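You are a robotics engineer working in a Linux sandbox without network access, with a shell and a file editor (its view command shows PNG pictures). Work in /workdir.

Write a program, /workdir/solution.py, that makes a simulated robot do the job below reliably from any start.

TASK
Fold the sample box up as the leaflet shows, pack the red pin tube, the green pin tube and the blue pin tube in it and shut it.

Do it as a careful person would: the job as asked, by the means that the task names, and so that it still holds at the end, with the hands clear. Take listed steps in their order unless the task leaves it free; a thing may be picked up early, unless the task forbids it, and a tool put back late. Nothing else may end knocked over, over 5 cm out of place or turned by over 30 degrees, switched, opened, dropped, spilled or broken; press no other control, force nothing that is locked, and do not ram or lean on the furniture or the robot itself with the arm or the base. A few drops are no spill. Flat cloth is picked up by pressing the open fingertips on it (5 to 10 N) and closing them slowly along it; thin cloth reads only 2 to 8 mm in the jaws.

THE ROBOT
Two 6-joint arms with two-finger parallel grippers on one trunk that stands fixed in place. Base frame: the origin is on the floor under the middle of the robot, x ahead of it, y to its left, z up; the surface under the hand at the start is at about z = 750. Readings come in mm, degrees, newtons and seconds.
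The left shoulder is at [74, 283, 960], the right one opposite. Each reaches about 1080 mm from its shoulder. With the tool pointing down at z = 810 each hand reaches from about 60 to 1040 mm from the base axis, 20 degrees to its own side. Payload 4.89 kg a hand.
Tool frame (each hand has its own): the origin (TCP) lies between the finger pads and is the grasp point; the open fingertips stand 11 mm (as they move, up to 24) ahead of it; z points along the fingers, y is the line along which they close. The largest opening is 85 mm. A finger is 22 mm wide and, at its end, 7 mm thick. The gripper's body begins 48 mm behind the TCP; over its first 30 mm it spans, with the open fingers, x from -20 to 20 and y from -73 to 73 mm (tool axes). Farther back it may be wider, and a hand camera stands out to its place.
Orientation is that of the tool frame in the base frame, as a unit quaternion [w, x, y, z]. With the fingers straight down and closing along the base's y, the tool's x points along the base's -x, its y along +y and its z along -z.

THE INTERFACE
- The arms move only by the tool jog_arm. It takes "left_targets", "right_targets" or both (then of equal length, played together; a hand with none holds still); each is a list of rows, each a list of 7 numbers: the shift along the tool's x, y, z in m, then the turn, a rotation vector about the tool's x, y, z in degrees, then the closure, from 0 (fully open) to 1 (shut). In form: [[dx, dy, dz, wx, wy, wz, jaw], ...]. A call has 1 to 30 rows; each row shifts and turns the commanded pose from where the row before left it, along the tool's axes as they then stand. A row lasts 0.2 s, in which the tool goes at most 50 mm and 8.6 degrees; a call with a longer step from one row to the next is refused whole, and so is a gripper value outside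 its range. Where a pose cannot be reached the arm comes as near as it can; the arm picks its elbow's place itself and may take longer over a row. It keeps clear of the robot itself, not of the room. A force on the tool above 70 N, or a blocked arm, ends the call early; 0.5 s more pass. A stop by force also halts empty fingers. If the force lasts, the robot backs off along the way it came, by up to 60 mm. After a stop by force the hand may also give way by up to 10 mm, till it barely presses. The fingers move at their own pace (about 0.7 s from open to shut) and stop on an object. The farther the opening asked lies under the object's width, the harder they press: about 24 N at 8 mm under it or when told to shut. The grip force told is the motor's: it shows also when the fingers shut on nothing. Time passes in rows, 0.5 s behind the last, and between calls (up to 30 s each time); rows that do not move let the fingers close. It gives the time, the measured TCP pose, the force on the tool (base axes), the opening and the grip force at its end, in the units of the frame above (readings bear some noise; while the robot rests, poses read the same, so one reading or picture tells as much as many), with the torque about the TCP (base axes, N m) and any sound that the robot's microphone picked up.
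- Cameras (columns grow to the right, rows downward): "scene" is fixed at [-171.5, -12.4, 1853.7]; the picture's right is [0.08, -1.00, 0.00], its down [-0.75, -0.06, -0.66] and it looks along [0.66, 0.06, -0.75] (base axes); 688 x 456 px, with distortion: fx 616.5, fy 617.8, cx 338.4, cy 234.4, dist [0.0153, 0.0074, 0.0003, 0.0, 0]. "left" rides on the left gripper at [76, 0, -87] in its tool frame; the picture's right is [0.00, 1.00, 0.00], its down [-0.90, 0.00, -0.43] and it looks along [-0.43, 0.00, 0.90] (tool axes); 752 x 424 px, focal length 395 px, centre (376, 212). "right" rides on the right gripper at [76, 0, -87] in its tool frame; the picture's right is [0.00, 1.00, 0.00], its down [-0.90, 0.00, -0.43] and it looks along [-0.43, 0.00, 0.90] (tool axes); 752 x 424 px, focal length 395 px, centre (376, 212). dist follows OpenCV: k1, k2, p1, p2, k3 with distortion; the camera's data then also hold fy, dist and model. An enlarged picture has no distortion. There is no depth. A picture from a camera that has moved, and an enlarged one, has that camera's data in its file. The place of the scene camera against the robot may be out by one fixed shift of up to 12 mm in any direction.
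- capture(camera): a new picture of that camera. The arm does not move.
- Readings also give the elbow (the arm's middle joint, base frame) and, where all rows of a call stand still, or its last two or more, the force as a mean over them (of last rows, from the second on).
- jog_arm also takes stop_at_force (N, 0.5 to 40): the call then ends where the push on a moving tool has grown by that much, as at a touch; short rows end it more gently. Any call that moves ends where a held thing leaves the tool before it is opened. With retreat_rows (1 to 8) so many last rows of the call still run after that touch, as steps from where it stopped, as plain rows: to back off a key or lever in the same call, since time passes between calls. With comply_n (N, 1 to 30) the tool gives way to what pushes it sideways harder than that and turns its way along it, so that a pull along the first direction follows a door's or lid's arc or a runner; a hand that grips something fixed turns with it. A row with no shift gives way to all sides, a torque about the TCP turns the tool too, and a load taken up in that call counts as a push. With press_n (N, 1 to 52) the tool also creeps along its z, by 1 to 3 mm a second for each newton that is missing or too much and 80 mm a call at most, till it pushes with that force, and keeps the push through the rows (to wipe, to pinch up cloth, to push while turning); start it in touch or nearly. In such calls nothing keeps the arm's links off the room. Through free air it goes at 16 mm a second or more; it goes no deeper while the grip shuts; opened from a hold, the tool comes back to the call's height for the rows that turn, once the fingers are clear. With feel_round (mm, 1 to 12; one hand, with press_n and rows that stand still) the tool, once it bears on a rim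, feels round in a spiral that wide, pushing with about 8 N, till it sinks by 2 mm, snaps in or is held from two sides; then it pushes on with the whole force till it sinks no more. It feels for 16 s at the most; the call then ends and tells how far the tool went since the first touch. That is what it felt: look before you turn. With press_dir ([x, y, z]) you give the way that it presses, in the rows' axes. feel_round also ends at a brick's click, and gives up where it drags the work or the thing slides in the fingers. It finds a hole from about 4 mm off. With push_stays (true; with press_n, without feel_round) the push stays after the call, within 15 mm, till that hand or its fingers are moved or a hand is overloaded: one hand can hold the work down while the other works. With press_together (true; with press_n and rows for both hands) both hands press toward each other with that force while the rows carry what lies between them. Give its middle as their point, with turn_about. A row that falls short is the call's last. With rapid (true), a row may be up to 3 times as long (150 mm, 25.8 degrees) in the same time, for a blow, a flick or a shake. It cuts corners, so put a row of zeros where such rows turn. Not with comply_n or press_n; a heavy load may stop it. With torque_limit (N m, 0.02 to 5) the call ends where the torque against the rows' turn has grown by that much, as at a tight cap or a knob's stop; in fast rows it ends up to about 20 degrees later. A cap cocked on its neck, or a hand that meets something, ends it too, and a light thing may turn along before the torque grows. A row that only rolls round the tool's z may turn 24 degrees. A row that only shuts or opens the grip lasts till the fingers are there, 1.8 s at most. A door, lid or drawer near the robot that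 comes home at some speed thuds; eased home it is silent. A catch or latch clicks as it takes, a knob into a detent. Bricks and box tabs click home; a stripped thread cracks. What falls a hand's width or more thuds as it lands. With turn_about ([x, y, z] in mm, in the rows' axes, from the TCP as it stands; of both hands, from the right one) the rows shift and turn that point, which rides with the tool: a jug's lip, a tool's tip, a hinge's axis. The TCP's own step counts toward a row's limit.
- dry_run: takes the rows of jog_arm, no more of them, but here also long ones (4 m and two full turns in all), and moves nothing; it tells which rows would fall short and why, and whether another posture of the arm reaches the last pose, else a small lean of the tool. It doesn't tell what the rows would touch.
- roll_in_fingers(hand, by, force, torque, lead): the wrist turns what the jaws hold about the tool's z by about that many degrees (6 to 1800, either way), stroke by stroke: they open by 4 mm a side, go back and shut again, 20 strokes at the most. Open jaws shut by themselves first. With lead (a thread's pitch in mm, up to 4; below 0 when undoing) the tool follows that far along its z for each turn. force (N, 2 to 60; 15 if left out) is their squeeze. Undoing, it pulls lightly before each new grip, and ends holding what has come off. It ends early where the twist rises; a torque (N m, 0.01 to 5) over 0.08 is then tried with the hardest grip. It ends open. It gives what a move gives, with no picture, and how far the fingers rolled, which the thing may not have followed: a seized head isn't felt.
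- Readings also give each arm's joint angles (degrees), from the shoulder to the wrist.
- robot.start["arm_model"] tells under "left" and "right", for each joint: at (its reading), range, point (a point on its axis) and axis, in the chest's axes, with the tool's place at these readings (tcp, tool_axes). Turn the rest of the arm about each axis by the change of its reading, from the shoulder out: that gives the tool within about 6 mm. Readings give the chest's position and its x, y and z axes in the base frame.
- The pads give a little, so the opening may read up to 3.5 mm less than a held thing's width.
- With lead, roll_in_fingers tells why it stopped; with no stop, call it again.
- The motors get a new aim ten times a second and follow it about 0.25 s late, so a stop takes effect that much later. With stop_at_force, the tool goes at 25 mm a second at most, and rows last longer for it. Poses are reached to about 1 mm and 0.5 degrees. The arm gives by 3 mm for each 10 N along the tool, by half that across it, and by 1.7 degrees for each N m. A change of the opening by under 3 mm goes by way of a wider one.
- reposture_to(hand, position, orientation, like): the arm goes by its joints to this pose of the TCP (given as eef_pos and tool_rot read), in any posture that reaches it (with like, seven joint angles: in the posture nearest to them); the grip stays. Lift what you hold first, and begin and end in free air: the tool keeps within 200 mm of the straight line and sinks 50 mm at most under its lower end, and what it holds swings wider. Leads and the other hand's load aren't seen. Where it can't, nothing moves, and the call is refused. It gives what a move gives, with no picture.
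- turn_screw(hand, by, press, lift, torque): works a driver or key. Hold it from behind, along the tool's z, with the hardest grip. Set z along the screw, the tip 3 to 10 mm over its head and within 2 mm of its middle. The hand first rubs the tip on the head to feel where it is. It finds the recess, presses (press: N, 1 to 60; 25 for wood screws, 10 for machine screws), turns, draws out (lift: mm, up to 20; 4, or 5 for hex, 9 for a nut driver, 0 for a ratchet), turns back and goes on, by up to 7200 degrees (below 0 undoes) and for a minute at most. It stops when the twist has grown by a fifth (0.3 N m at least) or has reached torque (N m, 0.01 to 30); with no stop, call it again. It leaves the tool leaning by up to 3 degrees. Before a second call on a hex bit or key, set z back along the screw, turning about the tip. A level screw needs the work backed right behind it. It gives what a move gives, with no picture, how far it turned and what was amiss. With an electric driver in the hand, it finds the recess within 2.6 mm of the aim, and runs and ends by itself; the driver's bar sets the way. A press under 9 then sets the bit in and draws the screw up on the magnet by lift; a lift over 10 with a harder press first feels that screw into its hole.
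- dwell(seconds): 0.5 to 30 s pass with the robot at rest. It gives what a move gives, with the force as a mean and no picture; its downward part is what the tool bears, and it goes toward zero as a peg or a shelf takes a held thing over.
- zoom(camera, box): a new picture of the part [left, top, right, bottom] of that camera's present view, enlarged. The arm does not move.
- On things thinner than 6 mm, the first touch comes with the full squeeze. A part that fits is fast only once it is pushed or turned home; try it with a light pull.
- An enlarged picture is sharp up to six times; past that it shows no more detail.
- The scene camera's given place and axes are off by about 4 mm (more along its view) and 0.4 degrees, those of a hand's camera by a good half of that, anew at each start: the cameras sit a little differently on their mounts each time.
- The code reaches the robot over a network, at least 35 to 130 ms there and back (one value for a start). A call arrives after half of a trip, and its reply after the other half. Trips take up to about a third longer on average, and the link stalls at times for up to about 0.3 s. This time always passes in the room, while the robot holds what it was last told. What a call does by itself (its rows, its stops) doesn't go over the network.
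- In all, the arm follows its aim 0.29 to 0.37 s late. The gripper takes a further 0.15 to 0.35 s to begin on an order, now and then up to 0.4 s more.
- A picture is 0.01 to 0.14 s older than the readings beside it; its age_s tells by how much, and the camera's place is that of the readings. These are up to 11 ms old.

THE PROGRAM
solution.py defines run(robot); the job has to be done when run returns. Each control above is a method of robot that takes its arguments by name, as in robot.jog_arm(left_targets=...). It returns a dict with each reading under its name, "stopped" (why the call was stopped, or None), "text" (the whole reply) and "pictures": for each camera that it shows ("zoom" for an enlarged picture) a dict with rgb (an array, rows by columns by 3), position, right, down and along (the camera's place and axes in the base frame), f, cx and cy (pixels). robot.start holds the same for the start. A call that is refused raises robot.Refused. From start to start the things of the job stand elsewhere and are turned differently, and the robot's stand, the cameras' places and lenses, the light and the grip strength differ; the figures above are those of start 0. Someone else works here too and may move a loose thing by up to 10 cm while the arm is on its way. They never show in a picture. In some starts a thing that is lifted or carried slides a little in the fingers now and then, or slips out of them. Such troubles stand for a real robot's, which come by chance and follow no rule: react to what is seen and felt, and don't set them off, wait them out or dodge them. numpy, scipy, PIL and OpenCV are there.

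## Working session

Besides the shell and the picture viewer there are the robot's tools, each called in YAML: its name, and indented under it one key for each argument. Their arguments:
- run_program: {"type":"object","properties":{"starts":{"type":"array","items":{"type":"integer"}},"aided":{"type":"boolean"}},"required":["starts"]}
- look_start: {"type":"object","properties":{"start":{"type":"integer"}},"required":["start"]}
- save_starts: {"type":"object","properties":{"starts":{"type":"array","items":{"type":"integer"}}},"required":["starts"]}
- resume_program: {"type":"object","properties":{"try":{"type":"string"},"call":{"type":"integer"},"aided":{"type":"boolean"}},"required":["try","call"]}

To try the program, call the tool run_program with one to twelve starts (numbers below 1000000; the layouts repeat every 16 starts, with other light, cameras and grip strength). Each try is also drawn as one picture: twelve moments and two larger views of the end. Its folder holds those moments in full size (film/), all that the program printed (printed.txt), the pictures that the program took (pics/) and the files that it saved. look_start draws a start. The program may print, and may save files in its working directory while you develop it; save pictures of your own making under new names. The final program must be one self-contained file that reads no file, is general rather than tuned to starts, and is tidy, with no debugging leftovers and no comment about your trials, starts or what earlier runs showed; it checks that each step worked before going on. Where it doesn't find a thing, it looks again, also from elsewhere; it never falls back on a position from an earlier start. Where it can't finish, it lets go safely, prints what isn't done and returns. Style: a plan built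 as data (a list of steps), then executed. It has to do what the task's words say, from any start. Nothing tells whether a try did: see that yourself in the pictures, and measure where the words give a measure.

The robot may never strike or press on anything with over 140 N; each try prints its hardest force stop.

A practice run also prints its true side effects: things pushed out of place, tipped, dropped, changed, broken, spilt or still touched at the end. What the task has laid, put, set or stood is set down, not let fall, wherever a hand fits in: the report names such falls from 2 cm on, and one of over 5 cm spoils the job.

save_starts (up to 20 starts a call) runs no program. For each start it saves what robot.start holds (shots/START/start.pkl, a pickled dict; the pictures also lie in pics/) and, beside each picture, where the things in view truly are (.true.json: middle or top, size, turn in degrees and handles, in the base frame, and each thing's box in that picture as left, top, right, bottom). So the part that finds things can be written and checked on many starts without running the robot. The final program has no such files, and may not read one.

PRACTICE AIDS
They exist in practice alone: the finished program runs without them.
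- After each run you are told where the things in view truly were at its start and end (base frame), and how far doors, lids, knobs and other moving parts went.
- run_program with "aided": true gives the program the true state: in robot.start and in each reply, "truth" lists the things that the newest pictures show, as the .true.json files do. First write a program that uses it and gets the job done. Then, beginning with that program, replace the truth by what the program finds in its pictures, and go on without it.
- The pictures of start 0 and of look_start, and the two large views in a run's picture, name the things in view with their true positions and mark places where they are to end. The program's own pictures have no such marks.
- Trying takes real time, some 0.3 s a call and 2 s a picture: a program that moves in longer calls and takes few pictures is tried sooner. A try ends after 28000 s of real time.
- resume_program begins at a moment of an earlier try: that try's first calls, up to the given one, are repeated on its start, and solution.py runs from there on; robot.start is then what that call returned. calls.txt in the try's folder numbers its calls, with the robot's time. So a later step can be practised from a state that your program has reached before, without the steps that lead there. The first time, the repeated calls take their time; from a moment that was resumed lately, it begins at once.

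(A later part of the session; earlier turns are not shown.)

```bash
cd /workdir; sed -n 1,400p src/p5.py
```

```text
# ---------------------------------------------------------------- the job

SURVEYS = ({"left": (640, 260, 1220), "right": (340, -130, 1230)},
           {"left": (380, 150, 1250), "right": (560, -330, 1230)},
           {"left": (620, 450, 1230), "right": (640, -60, 1200)})
WORKSPACE_MIDDLE, WORKSPACE_RADIUS = (700, 50), 350
# Points of the box that one of the named hands has to reach, and the greatest yaw that suits the wrists.
Needs = namedtuple("Needs", "points yaw")
TRAY_REACH = Needs(((["right"], 40, 30), (["left"], 150, -80), (["left"], 150, 90)), -15)
LID_REACH = Needs(((["right"], 60, 150), (["left"], 0, 320), (["left", "right"], 190, 155)), 10)
FINGER_ROOM = np.array([(0, -168, 0), (163, 0, 0), (-163, 0, 0)])
TUBE_LINE = np.linspace((-TUBE_LENGTH / 2, 0, 0), (TUBE_LENGTH / 2, 0, 0), 17)
TUBE_GRIP = with_point_at(UP * 7, DOWN, TIP)
CARRY = RIM + 6
# A tube is lowered at the first y, let go at the second, where the fingers have room to open, and pushed to the third.
LANES = {"red": (-6, -6, -18), "green": (27, 27, 2), "blue": (34, 41, 26)}
WORK_DEPTH = 420.0
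LEAFLET_SKEW = 7.0  # how far the leaflet's foot may be out of line with the table's edges
LEAST_SPARE = 5.0

Cast = namedtuple("Cast", "score worker roll hold")


def distance_between(a, b):
    return np.linalg.norm(a[:3, 3] - b[:3, 3])


def displacement(a, b):
    """How far the corners of a box have moved."""
    corners = RIMS["base"][0]
    return np.linalg.norm(carried(a.frame, corners) - carried(b.frame, corners), axis=1).max()


class Bench:
    """What is known of the scene, and how to move and look about in it."""

    def __init__(self, robot):
        self.robot, self.arms = robot, Arms(robot)
        self.mounts = {hand: np.zeros(6) for hand in SIGN}
        self.box, self.leaflet, self.tubes = FLAT.at((*WORKSPACE_MIDDLE, 0)), None, {}
        self.table = None  # points, in the leaflet's frame, at which the table is known to be
        self.surveyed = False
        self.touched = {}  # creases that were worked on since the last look, with their folds before
        self.engaged = set()

    # moving

    def spare(self, hand, path):
        """The least spare to the arm's limits and to the leaflet along a path, and the spheres it sweeps."""
        postures = [posture(hand, m, gap) for m, gap in path]
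        spheres = np.vstack([p.spheres for p in postures])
        if abs(np.diff([p.roll for p in postures])).max(initial=0) > 120:
            return -np.inf, spheres
        room = self.leaflet.clearance(spheres) if self.leaflet else np.inf
        return min(room, *(p.margin for p in postures)), spheres

    def freedom(self, hand, path):
        spare, spheres = self.spare(hand, path)
        return min(spare, clearance(spheres, self.arms.spheres(OTHER[hand])))

    def best_roll(self, hand, path):
        return max(ROLLS, key=lambda roll: self.freedom(hand, placed(path, np.eye(4), roll)))

    def safe_height(self):
        return max(TABLE + RIM, self.box.points()[:, 2].max()) + 55

    def route(self, hand, goal, gap, height):
        """The first roomy way up, across and down, else the least tight one, and the room that it leaves."""
        start, options = self.arms.aim[hand], []
        ends = self.freedom(hand, [(start, self.arms.gap[hand])]), self.freedom(hand, [(goal, gap)])
        for via, rise in itertools.product(([], [ASIDE[hand]]), (0, 90, 180, 270)):
            first, last = (lifted(m, max(0, height + rise - m[2, 3])) for m in (start, goal))
            corners = [first] + via + [last, goal]
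            way = [m for a, b in zip(corners, corners[1:]) for m in glide(hand, a, b)]
            path = [(m, self.arms.gap[hand]) for m in glide(hand, start, first)] + [(m, gap) for m in [first] + way]
            room = self.freedom(hand, path)
            if room > min(-10, ends[0] - 5) and not self.arms.would_meet(hand, path):
                options.append((path, room))
                if room > min(30, *ends) - 5:
                    break
        return max(options, key=lambda option: option[1], default=(None, -np.inf))

    def go(self, hand, goal, gap, height=None, carrying=False):
        """Travels through free air. An idle hand that is in the way steps aside first."""
        if np.allclose(self.arms.aim[hand], goal, atol=0.02, rtol=0.004) and gap == self.arms.gap[hand]:
            return
        height = height or self.safe_height()
        self.engaged.add(hand)
        path, room = self.route(hand, goal, gap, height)
        if room < 15 and OTHER[hand] not in self.engaged:
            with suppress(Trouble):
                self.step_aside(OTHER[hand])
            path, room = self.route(hand, goal, gap, height)
        self.engaged.discard(hand)
        if not path:
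            raise Trouble(f"no free way for the {hand} hand")
        if not self.arms.move({hand: path + path[-1:] * 2}, 25 if carrying else 48, carrying=carrying):
            raise Trouble(f"the {hand} hand was stopped on its way: {self.arms.reading['stopped']}")
        self.arms.settle(hand)

    def step_aside(self, hand):
        self.go(hand, ASIDE[hand], OPEN)

    def land(self, hand, goal, gap, hover=40):
        """Travels to above the goal and feels its way down."""
        self.go(hand, lifted(goal, hover), gap)
        if distance_between(self.arms.aim[hand], lifted(goal, hover)) > 10:
            raise Trouble(f"the {hand} hand fell short")
        self.engaged.add(hand)
        if not self.arms.move({hand: [(goal, gap)]}, 5, stop_at_force=8):
            raise Trouble(f"the {hand} hand met something on its way down")

    def follow(self, paths, step=8, turn=8):
        if not self.arms.move(paths, step, turn):
            raise Trouble(f"a stroke was stopped: {self.arms.reading['stopped']}")

    def press(self, hand, touch, depth):
        self.land(hand, lifted(touch, 8), 0)
        self.follow({hand: [(lifted(touch, -depth), 0)] * 2}, 5)
        if abs(self.arms.force(hand)[2]) < 0.5 * depth:
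            raise Trouble(f"the {hand} hand found nothing to press on")

    def release(self, hand, height=35):
        self.arms.shift(hand, UP * height, 12)
        self.engaged.discard(hand)

    # looking

    def picture(self, hand):
        spheres = np.vstack([self.arms.spheres(side) for side in SIGN])
        return Picture(hand, self.robot.capture(camera=hand)["pictures"][hand], self.mounts, spheres)

    def vantage(self, hand, obstacles, swing=0):
        """A pose from which the hand's camera sees the box past the other arm."""
        target, card = (self.box.middle + self.box.frame[:3, 3]) / 2, self.box.points()[::20]
        options = []
        for turn, (out, up) in itertools.product(range(-100, 101, 20), ((230, 400), (330, 330))):
            offset = np.array([*(out * heading(180 - 56 * SIGN[hand] + turn)), up])
            m, eye = viewpoint(target, offset, 180), target + offset
            spare, spheres = self.spare(hand, [(m, OPEN)])
            rays = (card - eye) / np.linalg.norm(card - eye, axis=1, keepdims=True)
            past = np.linalg.norm(np.cross(rays[:, None], obstacles[:, :3] - eye), axis=2) > obstacles[:, 3] + 8
            room = min(spare, clearance(spheres, obstacles) - 15, 20)
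            options.append((5 * room + 150 * past.all(1).mean() - 0.3 * abs(turn - swing) - 0.2 * out, m))
        return max(options, key=lambda option: option[0])[1]

    def expect(self, folds):
        """Notes how creases should stand after a move; the next look finds out how they do."""
        self.touched = {**{name: self.box.angles[name] for name in folds}, **self.touched}
        self.box = self.box.folded(folds)

    def locate(self, pictures):
        """Updates the box's place and folds. Returns whether its outline fits the pictures."""
        guesses = [self.box] + [self.box.folded(self.touched)] * bool(self.touched)
        for radius in (0, 150):
            boxes = [refine_box(pictures, search_box(pictures, box, radius) if radius else box)[0] for box in guesses]
            shut = fit_lid(pictures, boxes[0]) if self.box.angles["lid"] > 60 else None
            box = likeliest(pictures, boxes)
            for _ in range(3):
                before, (box, share) = box, refine_box(pictures, shut or fit_folds(pictures, box, self.touched))
                if displacement(before, box) < 3:
                    break
            if share >= 0.6:
                self.box, self.touched = box, {}
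                return True
        return False

    def spot_tubes(self, pictures):
        for colour in COLOURS:
            sightings = [sighting for sighting in (find_tube(p, colour) for p in pictures) if sighting]
            if sightings and min(cost for _, cost in sightings) < 5.5:
                self.tubes[colour] = min(sightings, key=lambda sighting: sighting[1])[0]

    def look(self):
        """Looks at the box with both hands, from elsewhere too if it is not recognised."""
        for swing in (0, 40, -40):
            views = {"left": self.vantage("left", posture("right", ASIDE["right"]).spheres, swing)}
            views["right"] = self.vantage("right", posture("left", views["left"], OPEN).spheres, swing)
            for hand in sorted(SIGN, key=lambda hand: -self.freedom(hand, [(views[hand], OPEN)])):
                self.go(hand, views[hand], OPEN)
            for hand in SIGN:
                self.go(hand, views[hand], OPEN)
            pictures = [self.picture(hand) for hand in SIGN]
            if self.locate(pictures):
                return pictures
        raise Trouble("the box is not recognised")

    def overview(self, attempt):
        for hand, position in SURVEYS[attempt % len(SURVEYS)].items():
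            self.go(hand, pose(position, axes_of(-UP, -X_AXIS)), OPEN)
        return [self.picture(hand) for hand in SIGN]

    def survey(self, attempt):
        """Finds the blank, the leaflet and the tubes, and calibrates the cameras on the blank."""
        pictures = self.overview(attempt)
        rough = search_box(pictures, FLAT.at((*WORKSPACE_MIDDLE, 0)), WORKSPACE_RADIUS)
        self.box = refine_box(pictures, rough)[0]
        for hand, way in itertools.product(SIGN, (-1, 1)):
            toward = bearing(SHOULDER[hand] - self.box.middle)
            views = [viewpoint(self.box.middle, (*(back * heading(toward) + 90 * heading(behind)), 380), behind)
                     for behind in toward + way * np.arange(75, 0, -15) for back in (70, 140, 210)]
            self.step_aside(OTHER[hand])
            self.go(hand, max(views, key=lambda m: min(self.freedom(hand, [(m, OPEN)]), 15)), OPEN)
            pictures.append(self.picture(hand))
        self.box = refine_box(pictures, self.box, calibrate=True)[0]
        pictures += self.look()
        self.box = refine_box(pictures, self.box, calibrate=True)[0]
        self.leaflet = find_leaflet(pictures, self.box)
        self.spot_tubes(pictures)
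        if self.leaflet:
            foot = [(x * self.leaflet.half, -self.leaflet.DEPTH / 2, 0) for x in (-1, 1)]
            self.table = np.vstack([foot, seen_from(self.leaflet.frame, self.things())])[:, :2]
            self.surveyed = len(self.tubes) == len(COLOURS)

    def things(self):
        return np.vstack([self.box.points()] + [carried(tube, TUBE_LINE) for tube in self.tubes.values()])

    def feel_table(self, attempt):
        """Touches the table to learn how far it reaches toward the robot and to the right."""
        things, right = cKDTree(seen_from(self.leaflet.frame, self.things())), self.table[:, 0].min()
        stretches = [((right + 70, WORK_DEPTH, 0), (-40, WORK_DEPTH, 0), -Y_AXIS),
                     ((40, WORK_DEPTH, 0), (180, WORK_DEPTH, 0), -Y_AXIS),
                     ((right - 70, 180, 0), (right - 70, 300, 0), X_AXIS)]
        for first, last, inward in stretches:
            for retreat in (0, 30, 60, 90):
                spots = np.linspace(first, last, 12) + retreat * inward
                spot = spots[things.query(spots)[0].clip(0, 45).argmax()]
                sure = (spot + FINGER_HALF_WIDTH * inward)[:2]
                if self.on_table(sure) or things.query(spot)[0] < 30:
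                    break
                if self.touches(carried(self.leaflet.frame, spot)):
                    self.table = np.vstack([self.table, sure])
                    break

    def touches(self, point):
        touch = standing(point, axes_of(-UP, -X_AXIS))
        hand = max(SIGN, key=lambda side: posture(side, touch).margin)
        self.land(hand, lifted(touch, 8), 0)
        stopped = not self.arms.move({hand: [(lifted(touch, -10), 0)] * 2}, 3, stop_at_force=5)
        self.release(hand)
        return stopped

    def on_table(self, points, margin=0):
        """Whether points in the leaflet's frame are surely that far inside the table's edges."""
        normals = heading(np.add.outer((0, 90, 180, 270), np.linspace(-LEAFLET_SKEW, LEAFLET_SKEW, 5)).ravel())
        return (points @ normals <= (self.table @ normals).max(0) - margin).all(-1)


class Job(Bench):
    """The actions of the plan and their checks."""

    def __init__(self, robot):
        super().__init__(robot)
        self.sides = ("left side", "right side")
        self.packed, self.carrying = {}, False

    def angle(self, *names):
        return sum(self.box.angles[name] for name in names)

    # two-handed strokes

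    def cast(self, stroke):
        """Chooses the working hand, its roll and the pinning hand's pose that leave the most room."""
        frame, height = self.box.frame, self.safe_height()
        card = np.vstack([self.box.raised_points(), self.box.folded(stroke.folds).raised_points()])
        holds = [(frame @ m, tilt) for m, tilt in leaning_poses(stroke.spots, (15, 27, 40))]
        holds = [(m, tilt) for m, tilt in holds if hand_distance(lifted(m, 10 * (m[2, 3] > TABLE + RIM)), card) > 7.5]
        path = placed(some(sum(stroke.legs[:-1], [])[:4:3] + stroke.legs[-1], 14) + stroke.back[-1:], frame)
        above = [(lifted(m, max(0, height - m[2, 3])), gap) for m, gap in (path[0], path[-1])]
        best = Cast(-np.inf, None, None, None)
        for worker in SIGN:
            pins = [(m, tilt, *self.spare(OTHER[worker], [(m, 0), (lifted(m, 70), 0)])) for m, tilt in holds]
            for roll in stroke.rolls:
                spare, swept = self.spare(worker, placed(above[:1] + path + above[1:], np.eye(4), roll))
                for hold, tilt, hold_spare, spheres in pins:
                    if min(spare, hold_spare) > LEAST_SPARE:
                        room = clearance(spheres[:len(spheres) // 2], swept)
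                        score = min(room, 40) + min(room, 5) + 0.3 * min(spare, hold_spare, 30) - 0.3 * tilt
                        if room > -8 and score > best.score:
                            best = Cast(score, worker, roll, hold)
        return best

    def pin(self, stroke):
        """Pins the box, makes sure of its place, and brings the other hand to the start of the stroke."""
        _, worker, roll, hold = self.cast(stroke)
        if worker is None:
            raise Trouble("the fold is out of reach")
        view = self.vantage(worker, posture(OTHER[worker], hold).spheres)
        self.go(worker, view, OPEN)
        self.press(OTHER[worker], hold, stroke.press)
        self.go(worker, view, OPEN)
        seen = self.confirm(self.picture(worker))
        if displacement(seen, self.box) > 2:
            self.box = seen
        start, gap = placed(stroke.legs[0], self.box.frame, roll)[0]
        self.land(worker, start, gap, 25)
        return worker, roll

    def confirm(self, picture, play=10):
        """The box as one picture shows it, which must be near to where it was."""
        box, share = refine_box([picture], self.box)
        if share < 0.45 or displacement(box, self.box) > play:
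            raise Trouble("the box is not where it was")
        return box

    def draw(self, stroke, worker, roll):
        """Follows the legs of a stroke. The box goes along as far as the pinning hand gives way."""
        self.expect(stroke.folds)
        for leg in stroke.legs:
            before = carried(self.arms.measured(OTHER[worker]), TIP)
            self.follow({worker: placed(leg, self.box.frame, roll)})
            give = carried(self.arms.measured(OTHER[worker]), TIP) - before
            self.box = self.box.at(self.box.place + give * (1, 1, 0))

    def perform(self, stroke):
        worker, roll = self.pin(stroke)
        self.draw(stroke, worker, roll)
        if stroke.dwell:
            self.arms.wait(stroke.dwell)
        if stroke.back:
            self.follow({worker: placed(stroke.back, self.box.frame, roll)}, 15)
        self.go(worker, self.vantage(worker, self.arms.spheres(OTHER[worker])), OPEN)
        self.release(OTHER[worker])

    def side_stroke(self, name, attempt=0):
        return crease(name, self.angle(name), 148 + 8 * attempt * (self.angle(name) > 50), 15, 83, attempt)

    def fold_side(self, index, attempt):
        if index == attempt == 0:
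            self.sides = sorted(self.sides, key=lambda name: -self.cast(self.side_stroke(name)).score)
        self.clear_away(carried(self.box.frame @ PANELS[self.sides[index]].hinge, [(45, 0, 0), (67, 0, 0)]))
        self.perform(self.side_stroke(self.sides[index], attempt))

    def fold_ear(self, name, attempt):
        self.perform(swing_ear(name, min(175, (155 if "front" in name else 170) + 10 * attempt)))

    def straighten_side(self, name, attempt):
        self.perform(straighten(name, 2 + attempt))

    def front_wall(self):
        return self.angle("front wall"), self.angle("wall top", "inner wall")

    def stand_front_wall(self, attempt):
        self.perform(raise_front_wall(*self.front_wall(), attempt))

    def lock_front_wall(self, attempt):
        """Rolls the wall over and pinches it; the tabs click home as the other hand presses on its ridge."""
        stroke = roll_front_wall(*self.front_wall())
        worker, roll = self.pin(stroke)
        holder = OTHER[worker]
        if attempt == 0:
            self.arms.clicks = 0
        self.draw(stroke, worker, roll)
        self.arms.wait(1)
        if self.arms.opening(worker) < 5 * CARD:
            self.release(holder)
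            self.press(holder, self.ridge_pose(holder), 22)
            for gap in (8, 0, 8, 12):
                if self.arms.clicks < 2:
                    self.arms.grip(worker, gap)
                    self.arms.wait(1)
            self.release(holder, 40)
            self.step_aside(holder)
        self.follow({worker: placed(stroke.back, self.box.frame, roll)})
        self.release(worker, 70)
        self.release(holder)

    def is_locked(self):
        return self.arms.clicks > 0 and sum(self.front_wall()) > 250

    def ridge_pose(self, hand):
        """Where a hand presses on an end of the rolled wall, leaning away from the other one."""
        def merit(m):
            crosswise = abs(m[:3, 2] @ self.box.frame[:3, 1])
            return min(self.freedom(hand, [(m, 0), (lifted(m, 50), 0)]), 20) - 30 * crosswise

        return max((self.box.frame @ m for m, _ in leaning_poses([(-76, RIDGE, RIM + 5)], (32,))), key=merit)

    # moving the box

    def reach(self, box, needs):
        return min(max(posture(hand, box.frame @ pose((x, y, 24), DOWN)).reach for hand in hands)
                   for hands, x, y in needs.points)

    def work_yaw(self, needs):
        """The lid points to the left along the leaflet's foot, as far as the wrists allow."""
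        return min(bearing(self.leaflet.frame[:2, 0]) - 90, needs.yaw)

    def stations(self, needs):
        """Places for the box in front of the leaflet, the handiest first."""
        (right, _), (left, front) = self.table.min(0), self.table.max(0)
        yaw = self.work_yaw(needs)
        grid = itertools.product(np.arange(right + 110, left - 110, 15), np.arange(180, max(front - 85, 181), 20))
        boxes = [(self.box.at((*carried(self.leaflet.frame, (u, v, 0))[:2], yaw)), u, v) for u, v in grid]
        boxes.sort(key=lambda item: 0.1 * (abs(item[2] - 245) - item[1]) - min(self.reach(item[0], needs), 50))
        return [box for box, _, _ in boxes]

    def at_station(self, needs):
        _, distance, _ = seen_from(self.leaflet.frame, self.box.frame[:3, 3])
        skew = wrap(self.box.place[2] - self.work_yaw(needs))
```

```bash
cd /workdir; sed -n 400,780p src/p5.py; cat src/t_dev.py
```

```text
        skew = wrap(self.box.place[2] - self.work_yaw(needs))
        return abs(skew) < 10 and distance > 172 and self.reach(self.box, needs) > 10

    def journey(self, goal, turn):
        """Places of the box on its way to the goal, kept off the leaflet while it turns."""
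        boxes = []
        for share in np.linspace(0, 1, 6 + int(abs(turn) / 6)):
            middle = self.box.middle + (goal.middle - self.box.middle) * min(1, 2 * share)
            box = self.box.centred(middle, self.box.place[2] + turn * share)
            lack = min(20, 100 * share) - seen_from(self.leaflet.frame, box.points())[:, 1].min()
            boxes.append(box.centred(middle + self.leaflet.frame[:3, 1] * max(0, lack) * (share > 0), box.place[2]))
        return boxes

    def haul(self, goal, grips):
        """The hand, grip and journey with the most spare that take the box to the goal by one of its walls."""
        turn, options = wrap(goal.place[2] - self.box.place[2]), []
        for turn in [turn] + [turn - 360 * np.sign(turn)] * int(abs(turn) > 110):
            boxes = self.journey(goal, turn)
            for hand, grip, roll in itertools.product(SIGN, grips, ROLLS):
                path = [(box.frame @ grip @ roll, 35) for box in boxes]
                spare = self.spare(hand, placed(path[:1], pose(UP * 60)) + path)[0]
                options.append((min(spare, 30) - 0.01 * abs(turn), hand, grip @ roll, boxes))
        return max(options, key=lambda option: option[0], default=(-np.inf, None, None, None))

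    def drag(self, hand, grip, boxes, gap, lift):
        self.step_aside(OTHER[hand])
        self.land(hand, boxes[0].frame @ grip, gap + 22)
        self.arms.grip(hand, gap)
        self.box = boxes[-1]
        self.follow({hand: [(lifted(box.frame @ grip, lift), gap) for box in boxes] + [(self.box.frame @ grip, gap)]},
                    15, 6)
        self.arms.grip(hand, gap + 18)
        self.release(hand, 50)

    def bring(self, needs, attempt):
        """Lays aside the tubes that are in the way or, if there are none, drags the box to a station by a wall."""
        if self.is_locked():
            gap, lift, grips = 7, 0, [with_point_at((0, RIDGE, 27), DOWN, TIP)]
        else:
            astride_side = with_point_at((1, 0, 14), axes_of(-UP, Y_AXIS), TIP)
            gap, lift, grips = 0, 2, [PANELS[name].hinge @ astride_side for name in self.sides if self.angle(name) > 65]
        for goal in self.stations(needs)[:60]:
            spare, hand, grip, boxes = self.haul(goal, grips)
            if spare < LEAST_SPARE:
                continue
            zone = np.vstack([box.points() for box in boxes] + [carried(goal.frame, FINGER_ROOM)])
            if self.parking(zone) is not None:
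                if not self.clear_away(zone):
                    self.drag(hand, grip, boxes, gap, lift)
                return
        raise Trouble("there is no room to work on the box")

    # tubes

    def parking(self, zone):
        """New places for the tubes that lie in a zone, or None if the table has no room for them."""
        zone, moves = cKDTree(zone[:, :2]), {}
        places = {colour: tube for colour, tube in self.tubes.items() if colour not in self.packed}
        in_the_way = [colour for colour, tube in places.items()
                      if zone.query(carried(tube, TUBE_LINE)[:, :2])[0].min() < 28]
        if not in_the_way:
            return moves
        grid = itertools.product(*(np.arange(a, b, 12) for a, b in zip(self.table.min(0), self.table.max(0))), (0, 90))
        spots = [self.leaflet.frame @ spot for spot in itertools.starmap(planar, grid)
                 if self.on_table(carried(spot, TUBE_LINE[1:-1])[:, :2], 12).all()]
        lines = np.array([carried(spot, TUBE_LINE) for spot in spots])
        rooms = zone.query(lines[..., :2], distance_upper_bound=200)[0].min(1).clip(0, 120)
        off_card = cKDTree(self.box.points()).query(lines, distance_upper_bound=20)[0].min(1) > 20
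        for colour in in_the_way:
            others = cKDTree(np.vstack([carried(m, TUBE_LINE) for c, m in places.items() if c != colour] + [UP]))
            free = np.flatnonzero((rooms > 38) & off_card & (others.query(lines)[0].min(1) > 43))
            free = sorted(free, key=lambda i: 0.3 * distance_between(spots[i], places[colour]) - rooms[i])
            spot = next((spots[i] for i in free if self.leaflet.clearance(np.c_[lines[i], np.zeros(17)]) > 40
                         and self.carrier(places[colour], spots[i])[0] > 15), None)
            if spot is None:
                return None
            places[colour] = moves[colour] = spot
        return moves

    def clear_away(self, zone):
        """Moves the tubes out of a zone. Returns whether there were any."""
        moves = self.parking(zone)
        if moves is None:
            raise Trouble("there is no room to lay the tubes aside")
        for colour, spot in moves.items():
            self.carry(colour, spot, spot, 36)
        return bool(moves)

    def carrier(self, tube, place):
        """The spare, hand and grip with which a tube is best taken to a place."""
        options = []
        for hand, roll in itertools.product(SIGN, ROLLS):
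            ends = [self.spare(hand, [(lifted(m @ TUBE_GRIP @ roll, z), 40) for z in (0, 90)])[0]
                    for m in (tube, place, place @ ROLLS[1])]
            twist = abs(posture(hand, tube @ TUBE_GRIP @ roll).roll)
            options.append((min(ends[0], max(ends[1:]), 40) - 0.01 * twist, hand, TUBE_GRIP @ roll))
        return max(options, key=lambda option: option[0] - 3 * SIGN[option[1]])

    def inspect(self, hand, colour):
        """Looks at a tube from close above, following it if it is not where it was."""
        for attempt in range(6):
            if colour not in self.tubes:
                self.spot_tubes(self.overview(attempt))
                continue
            tube = self.tubes.pop(colour)
            hovers = [lifted(tube @ TUBE_GRIP @ roll @ pose(X_AXIS * 25), 90) for roll in ROLLS]
            self.step_aside(OTHER[hand])
            self.go(hand, min(hovers, key=lambda m: abs(posture(hand, m).roll)), OPEN)
            picture = self.picture(hand)
            sighting = find_tube(picture, colour)
            if sighting and cKDTree(self.box.points()).query(sighting[0][:3, 3])[0] < 8:
                sighting = find_tube(picture, colour, TABLE + CARD)
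            if sighting:
                self.tubes[colour] = sighting[0]
                if distance_between(sighting[0], tube) < 15:
                    return picture
        raise Trouble(f"the {colour} tube is not found")

    def pick(self, colour, place):
        hand = self.carrier(self.tubes[colour], place)[1] if colour in self.tubes else "right"
        self.inspect(hand, colour)
        tube = self.tubes[colour]
        spare, hand, grip = self.carrier(tube, place)
        if spare < 0:
            raise Trouble(f"the {colour} tube is out of reach")
        self.step_aside(OTHER[hand])
        self.land(hand, tube @ grip, 36 if tube[2, 3] == TABLE else 24, 30)
        self.arms.grip(hand, 0)
        self.carrying = True
        self.follow({hand: [(lifted(tube @ grip, TABLE + CARRY - tube[2, 3]), 0)] * 2}, 10)
        if not self.holds_tube(hand):
            raise Trouble(f"the {colour} tube is not in the hand")
        return hand, grip

    def holds_tube(self, hand):
        return self.carrying and self.arms.gap[hand] == 0 and abs(self.arms.opening(hand) - TUBE_WIDTH) < 5

    def hover(self, hand, grip, place):
        """Takes a held tube to above a place. Returns which way round it will lie there."""
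        def merit(roll):
            m = place @ roll @ grip
            twist = posture(hand, m).roll - posture(hand, self.arms.aim[hand]).roll
            return min(self.spare(hand, [(m, 24)])[0], 15) - 0.01 * abs(twist)

        roll = max(ROLLS, key=merit)
        above = lifted(place @ roll @ grip, TABLE + CARRY - place[2, 3])
        self.go(hand, above, 0, above[2, 3], carrying=True)
        if not self.holds_tube(hand):
            raise Trouble("a tube slipped out of the hand")
        return roll

    def lower(self, hand, goal):
        self.follow({hand: [(lifted(goal, (self.arms.aim[hand] - goal)[2, 3]), 0)]})
        self.arms.move({hand: [(lifted(goal, -0.5), 0)]}, 5, stop_at_force=8)
        if self.arms.measured(hand)[2, 3] > goal[2, 3] + 12:
            raise Trouble("a tube met something on its way down")

    def carry(self, colour, landing, place, gap):
        """Lowers a tube at the landing and slides it to its place, or else takes it back. Returns a picture of it."""
        hand, grip = self.pick(colour, place)
        try:
            roll = self.hover(hand, grip, landing)
            if place[2, 3] > TABLE:
                self.confirm(self.picture(hand), 7)
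            self.lower(hand, landing @ roll @ grip)
        except Trouble:
            if self.holds_tube(hand):
                self.hover(hand, grip, self.tubes[colour])
            raise
        self.tubes[colour] = place @ roll
        self.follow({hand: [(self.tubes[colour] @ grip, 0)] * 2}, 4)
        self.arms.grip(hand, gap)
        self.carrying = False
        self.release(hand, 50)
        return self.inspect(hand, colour)

    def lane(self, y):
        return self.box.frame @ planar(0, y, z=CARD)

    def note_packed(self, colour, picture):
        into_box = np.linalg.inv(self.confirm(picture, 15).frame)
        sightings = {other: find_tube(picture, other, TABLE + CARD) for other in (*self.packed, colour)}
        self.packed.update({other: into_box @ sighting[0] for other, sighting in sightings.items() if sighting})

    def pack(self, colour, attempt):
        if colour in self.packed:
            self.tubes[colour] = self.box.frame @ self.packed.pop(colour)
        self.note_packed(colour, self.carry(colour, *map(self.lane, LANES[colour][:2]), 28))

    def shove(self, x, first, last):
        """Pushes toward the front wall with the back of a finger, which goes from the first y to the last."""
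        start, end = (self.lane(y + FINGER_PROFILE[-1][0]) @ planar(x, 0) for y in (first, last))
        _, hand, grip = self.carrier(start, end)
        self.step_aside(OTHER[hand])
        self.land(hand, start @ grip, 0)
        self.follow({hand: [(m @ grip, 0) for m in (end, end, end, start)]}, 4)
        self.release(hand, 50)
        return hand

    def close_up(self, colour, attempt):
        goal = LANES[colour][2]
        hand = self.shove(0, self.packed[colour][1, 3] + TUBE_WIDTH / 2 + 7, goal + TUBE_WIDTH / 2 - 2 * attempt)
        self.tubes[colour] = self.lane(goal)
        self.note_packed(colour, self.inspect(hand, colour))

    def tuck_ear(self, name, attempt):
        """Takes a back ear out of the way of the back wall."""
        self.expect({name: 90})
        self.shove(60 * np.sign(PANELS[name].hinge[0, 3]), 72, 46 - 3 * attempt)

    def is_packed(self, colour):
        """The tube lies on the base, clear of where the wings will come."""
        if colour not in self.packed:
            return False
        x, y, _ = abs(carried(self.packed[colour], TUBE_LINE)).max(0)
        return x < TUBE_LENGTH / 2 + 4 and y < HALF_WIDTH - CARD

    def is_in_lane(self, colour):
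        return self.packed[colour][1, 3] < LANES[colour][2] + 6

    # the lid

    def fold_on_lid(self, name, top, dwell, rest, attempt):
        """Folds a wing or the flap, farther and longer if it has sprung back too far before."""
        more = attempt * (self.angle(name) > rest / 2)
        self.perform(crease(name, self.angle(name), min(180, top + 10 * more), dwell + 3 * more, rest, attempt))

    def shut_lid(self, attempt):
        if self.angle("back wall", "lid") < 150:
            return self.tuck_lid()
        touch = self.box.frame @ standing(np.array([0, -35, RIM + 1]), DOWN)
        hand = max(SIGN, key=lambda side: posture(side, touch).reach)
        touch = touch @ self.best_roll(hand, [(touch, 0)])
        self.go(hand, lifted(touch, 55), 0)
        self.expect({"back wall": 87, "lid": 95})
        self.arms.move({hand: [(touch, 0)]}, 4, stop_at_force=12)
        self.arms.wait(15)
        self.release(hand)

    def tuck_lid(self):
        """One hand holds the lid ajar, the other bends the flap in behind the front wall, and both go down."""
        stroke = bring_lid_over()
        rear, roll = self.pin(stroke)
        front, hinge = OTHER[rear], self.box.frame @ BACK

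        def lid(*path):
            return placed(path, hinge, roll)

        def flap(*path):
            return placed(path, hinge, front_roll)

        self.follow({rear: placed(stroke.legs[0], self.box.frame, roll)}, 15)
        self.release(front, 25)
        self.arms.shift(front, -80 * hinge[:3, 0], 25)
        self.follow({rear: lid(tip_lid(90, 46, 70), tip_lid(90, 56, 70), straddle_lid(27, 3), straddle_lid(20))})
        self.expect({"back wall": 90, "lid": 70})
        front_roll = self.best_roll(front, placed([bend_flap(14, 110)], hinge))
        self.land(front, *flap(bend_flap(22, 45, (-25, 10)))[0], 20)
        self.follow({front: flap(*(bend_flap(22, angle) for angle in (45, 55, 70, 85, 95, 110, 110)))}, 5)
        self.expect({"back wall": 88, "lid": 92, "flap": 88})
        self.follow({rear: lid(straddle_lid(16), straddle_lid(10), straddle_lid(10), straddle_lid(3)),
                     front: flap(bend_flap(19, 110), bend_flap(14, 110), bend_flap(14, 110),
                                 bend_flap(14, 110, (-4, 0)))}, 3, 2)
        self.follow({front: flap(bend_flap(14, 110, (-30, 3)))}, 5)
        self.follow({rear: lid(straddle_lid(-3))}, 3, 2)
        self.arms.wait(10)
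        self.follow({rear: [(self.arms.aim[rear] @ pose(UP * -back), OPEN) for back in (15, 30)]}, 3)
        self.engaged.clear()
        self.step_aside(rear)

    def is_shut(self):
        """The lid can only stay level with its wings and flap inside."""
        return self.angle("back wall") > 78 and self.angle("back wall", "lid") > 176

    # letting go

    def let_go(self):
        """Sets down what a hand holds and takes both hands clear of the work."""
        for hand in SIGN:
            aim = self.arms.aim[hand]
            if self.holds_tube(hand):
                self.arms.move({hand: [(lifted(aim, TABLE + (TUBE_GRIP - aim)[2, 3]), 0)]}, 5, stop_at_force=8)
                self.arms.grip(hand, TUBE_WIDTH + 8)
            elif self.arms.opening(hand) > self.arms.gap[hand] + 1:
                self.arms.grip(hand, max(50, self.arms.opening(hand)))
        for hand in sorted(SIGN, key=lambda hand: -self.arms.aim[hand][2, 3]):
            if self.arms.aim[hand][2, 3] < self.safe_height():
                self.release(hand, 50)
        self.carrying = False
        self.engaged.clear()
        for hand in (*SIGN, *SIGN):
            with suppress(Trouble):
                self.step_aside(hand)


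# ---------------------------------------------------------------- the plan

# The action is given the number of its attempt. It is repeated, with a fresh look each time, until done() holds.
# The setup is another step, which has to hold before each attempt.
Step = namedtuple("Step", "name action done setup tries", defaults=(None, 4))


def build_plan(job):
    def folded(name, least):
        return lambda: job.angle(name) >= least

    def station(part, needs):
        return Step(f"bring the {part} within reach of both hands", partial(job.bring, needs),
                    partial(job.at_station, needs), tries=6)

    def side(index, which, setup):
        return Step(f"fold up the {which} side", partial(job.fold_side, index),
                    lambda: job.angle(job.sides[index]) >= 76, setup)

    def packing(colour):
        return [Step(f"pack the {colour} pin tube", partial(job.pack, colour), partial(job.is_packed, colour), tray, 6),
                Step(f"push the {colour} pin tube to the front", partial(job.close_up, colour),
                     partial(job.is_in_lane, colour))]

    tray, lid = station("tray", TRAY_REACH), station("lid", LID_REACH)
    ears = [name for name in PANELS if name.endswith("ear")]
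    return [
        Step("find the blank, the leaflet and the tubes", job.survey, lambda: job.surveyed),
        Step("feel how far the table reaches", job.feel_table, lambda: bool(job.stations(TRAY_REACH))),
        side(0, "first", None),
        side(1, "second", tray),
        *(Step(f"fold in the {name}", partial(job.fold_ear, name), folded(name, 65), tray) for name in ears),
        *(Step(f"straighten the {name}", partial(job.straighten_side, name), folded(name, 76), tray)
          for name in job.sides),
        Step("stand the front wall up", job.stand_front_wall, folded("front wall", 20), tray),
        Step("roll the front wall over the ears and lock its tabs", job.lock_front_wall, job.is_locked, tray, 6),
        *(step for colour in COLOURS for step in packing(colour)),
        *(Step(f"push in the {name}", partial(job.tuck_ear, name), folded(name, 86))
          for name in ears if "back" in name),
        *(Step(f"fold up the {name}", partial(job.fold_on_lid, name, 180, 1, 95), folded(name, 88), lid, 5)
          for name in ("left wing", "right wing")),
        Step("fold up the flap", partial(job.fold_on_lid, "flap", 108, 0, 52), folded("flap", 42), lid, 5),
        Step("raise the lid", lambda attempt: job.perform(raise_lid()), folded("back wall", 25), lid),
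        Step("shut the lid with its wings and flap inside", job.shut_lid, job.is_shut)]


def guarded(job, step, action):
    """Runs an action. Returns whether it ended without trouble; if not, the hands have let go."""
    try:
        action()
    except (Trouble, job.robot.Refused) as trouble:
        print(f"{step.name}: {trouble}")
        job.let_go()
        return False
    return True


def carry_out(job, step):
    for attempt in range(step.tries):
        if step.setup and not (step.setup.done() or carry_out(job, step.setup)):
            return False
        guarded(job, step, partial(step.action, attempt))
        seen = guarded(job, step, job.look) or guarded(job, step, job.look)
        if seen and step.done():
            return True
        if job.surveyed and not seen:
            return False
    return False


def run(robot):
    job = Job(robot)
    plan = build_plan(job)
    while plan and carry_out(job, plan[0]):
        print("done:", plan.pop(0).name)
    for step in plan:
        print("not done:", step.name)
    job.let_go()


import pickle,sys,time,traceback
np.set_printoptions(precision=1, suppress=True, linewidth=200)
SHORT=lambda n:''.join(w[0] for w in n.split()).upper()
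def brief(a): return ' '.join(f'{SHORT(n)}{v:.0f}' for n,v in a.items() if abs(v)>1.5)
class Proxy:
    def __init__(s,r): s.r=r; s.dry=0; s.n=RESUME['call'] if RESUME else 0; s.Refused=r.Refused; s.start=r.start; s.truth={}; s.fresh={}; s.t=0; s.when={}
    def __getattr__(s,name):
        def call(**kw):
            s.n+=1; r=getattr(s.r,name)(**kw); s.t=r.get('time') or s.t
            if r.get('truth') is not None and r.get('pictures'):
                s.fresh={t['name'].replace('sample box ','').replace('lid wing','wing').replace('lid flap','flap'):t for t in r['truth']}; s.truth.update(s.fresh); s.when.update(dict.fromkeys(s.fresh,s.n))
            if name=='dry_run':
                if 'meet' in r['text']: print('   dry',s.n,r['text'][:150].replace('\n',' '))
                s.dry=1; return r
            if r.get('stopped'): print('   !',s.n,r['stopped'][:110],[r.get(h+'_force') for h in SIGN])
            for l in r['text'].splitlines():
                if l.startswith('heard') or 'short' in l and 'joints allow' not in l: print('   >',s.n,l[:150])
            return r
        return call
    def angles(s): return {n:s.truth[n]['now'] for n in PANELS if n in s.truth and 'now' in s.truth[n] and s.when[n]>=s.n-1}
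    def place(s):
        b=s.truth.get('sample box'); return b and np.array([*b['centre'][:2],b['yaw']])
_Job=Job
class Job(_Job):
    shots=[]; states=[]
    def picture(s,hand):
        p=super().picture(hand); r=s.robot
        s.shots.append(dict(call=r.n,hand=hand,nominal=p.nominal,focal=p.focal,centre=p.centre,spheres=np.vstack([s.arms.spheres(h) for h in SIGN]),aim=dict(s.arms.aim),gap=dict(s.arms.gap),truth=dict(r.truth),fresh=list(r.fresh),box=s.box and tuple(s.box),why=sys._getframe(1).f_code.co_name+'/'+sys._getframe(2).f_code.co_name,step=STEP[0]))
        return p
    def peek(s,tag='',half=170):
        r=s.robot
        if not hasattr(s,'sc'): s.sc=r.capture(camera='scene')['pictures']['scene']
        p=s.sc; d=s.box.frame[:3,3]+UP*30-p['position']; z=d@p['along']; u=p['f']*(d@p['right'])/z+p['cx']; v=p['f']*(d@p['down'])/z+p['cy']; w=p['f']*half/z
        r.zoom(camera='scene',box=[int(max(0,u-w)),int(max(0,v-w*.66)),int(min(687,u+w)),int(min(455,v+w*.66))])
        print('   peek',r.n,tag,brief({n:v for n,v in r.angles().items() if n in r.fresh}),r.place()-s.box.place,[s.arms.force(h).round().tolist() for h in SIGN],[s.arms.opening(h) for h in SIGN])
    def locate(s,pictures):
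        r=s.robot
        if TRUE_FOLDS: s.box=s.box.folded({n:(v if abs(v)>1.5 else 0) for n,v in r.angles().items()})
        t0=time.process_time(); ok=super().locate(pictures)
        print(f'   look {r.n} t{r.t:.0f}',ok,s.box.place,brief(s.box.angles),f'cpu{time.process_time()-t0:.1f}')
        if r.truth: print('      err',wrap(s.box.place-r.place()),' '.join(f'{SHORT(n)}{v:.0f}({s.box.angles[n]-v:+.0f})' for n,v in r.angles().items() if abs(s.box.angles[n]-v)>4))
        return ok
    def follow(s,paths,step=8,turn=8):
        if not (PEEK and STEP[0].startswith(tuple(PEEK.split(',')))): return super().follow(paths,step,turn)
        n=max(map(len,paths.values()))
        if n<16 and "stand" in STEP[0] or n<3: super().follow(paths,step,turn); return s.peek()
        k=4 if n>20 else 2
        for i in range(0,n,k): super().follow({h:p[i:i+k] or p[-1:] for h,p in paths.items()},step,turn); s.peek(f'{i+k}/{n}')
    def cast(s,stroke):
        c=super().cast(stroke)
        if c.worker: print('   cast',round(c.score),c.worker,seen_from(s.box.frame,carried(c.hold,TIP)).round(),'lean',round(wrap(bearing(-c.hold[:2,2])-s.box.place[2])),round(np.degrees(np.arccos(-c.hold[2,2]))))
        return c
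    def inspect(s,hand,colour):
        p=super().inspect(hand,colour); m=s.tubes[colour]; t=s.robot.truth.get(colour+' pin tube')
        print('   tube',s.robot.n,colour,m[:3,3],round(bearing(m[:2,0])),'in box',seen_from(s.box.frame,m[:3,3])[:2],t and ('err',seen_from(m,t['centre']),round(wrap(bearing(m[:2,0])-t['yaw']+180),1)))
        return p
    def ridge_pose(s,hand):
        m=super().ridge_pose(hand); print('   ridge',s.robot.n,'opening',s.arms.opening(OTHER[hand]),seen_from(s.box.frame,carried(m,TIP)).round(),round(s.freedom(hand,[(m,0)]))); return m
    def holds_tube(s,h):
        x=super().holds_tube(h); s.width=s.arms.opening(h) if x else getattr(s,'width',0); return x
    def note_packed(s,c,n):
        super().note_packed(c,n); t=s.robot.truth; print('   packed',s.width,[(k[0],m[:2,3],round((bearing(m[:2,0])+90)%180-90,1),t and seen_from(planar(*s.robot.place()),t[k+' pin tube']['centre'])[:2]) for k,m in s.packed.items()])
STEP=['']
_carry=carry_out
def carry_out(job,step):
    outer=STEP[0]; STEP[0]=step.name
    if RESUME and not RESUME.get('on'):
        if step.name!=RESUME['step']: return True
        RESUME['on']=True; st=pickle.loads(RESUME['state'])
        job.mounts.update(st['mounts']); job.box=Box(*st['box']); job.leaflet=Leaflet.__new__(Leaflet); job.leaflet.__dict__=st['leaflet']; job.__dict__.update(st['rest']); job.surveyed=True
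    if STOP and step.name.startswith(STOP): raise SystemExit
    print('##',job.robot.n,step.name)
    if job.leaflet: job.states.append(dict(call=job.robot.n,step=step.name,state=pickle.dumps(dict(mounts=job.mounts,box=tuple(job.box),leaflet=job.leaflet.__dict__,rest={k:v for k,v in job.__dict__.items() if k not in ('robot','arms','mounts','box','leaflet','sc')}))))
    JOB[:]=[job]
    try: return _carry(job,step)
    finally:
        STEP[0]=outer
        if step.name.startswith('bring'): print('##',job.robot.n,outer)
_run=run; JOB=[]
def run(robot):
    out=sys.stdout; sys.stdout=open('log.txt','w')
    try: _run(Proxy(robot))
    except SystemExit: pass
    except Exception: print(traceback.format_exc())
    sys.stdout.close(); sys.stdout=out
    pickle.dump(dict(shots=Job.shots,states=Job.states,mounts=JOB and JOB[0].mounts),open('data.pkl','wb'))
```

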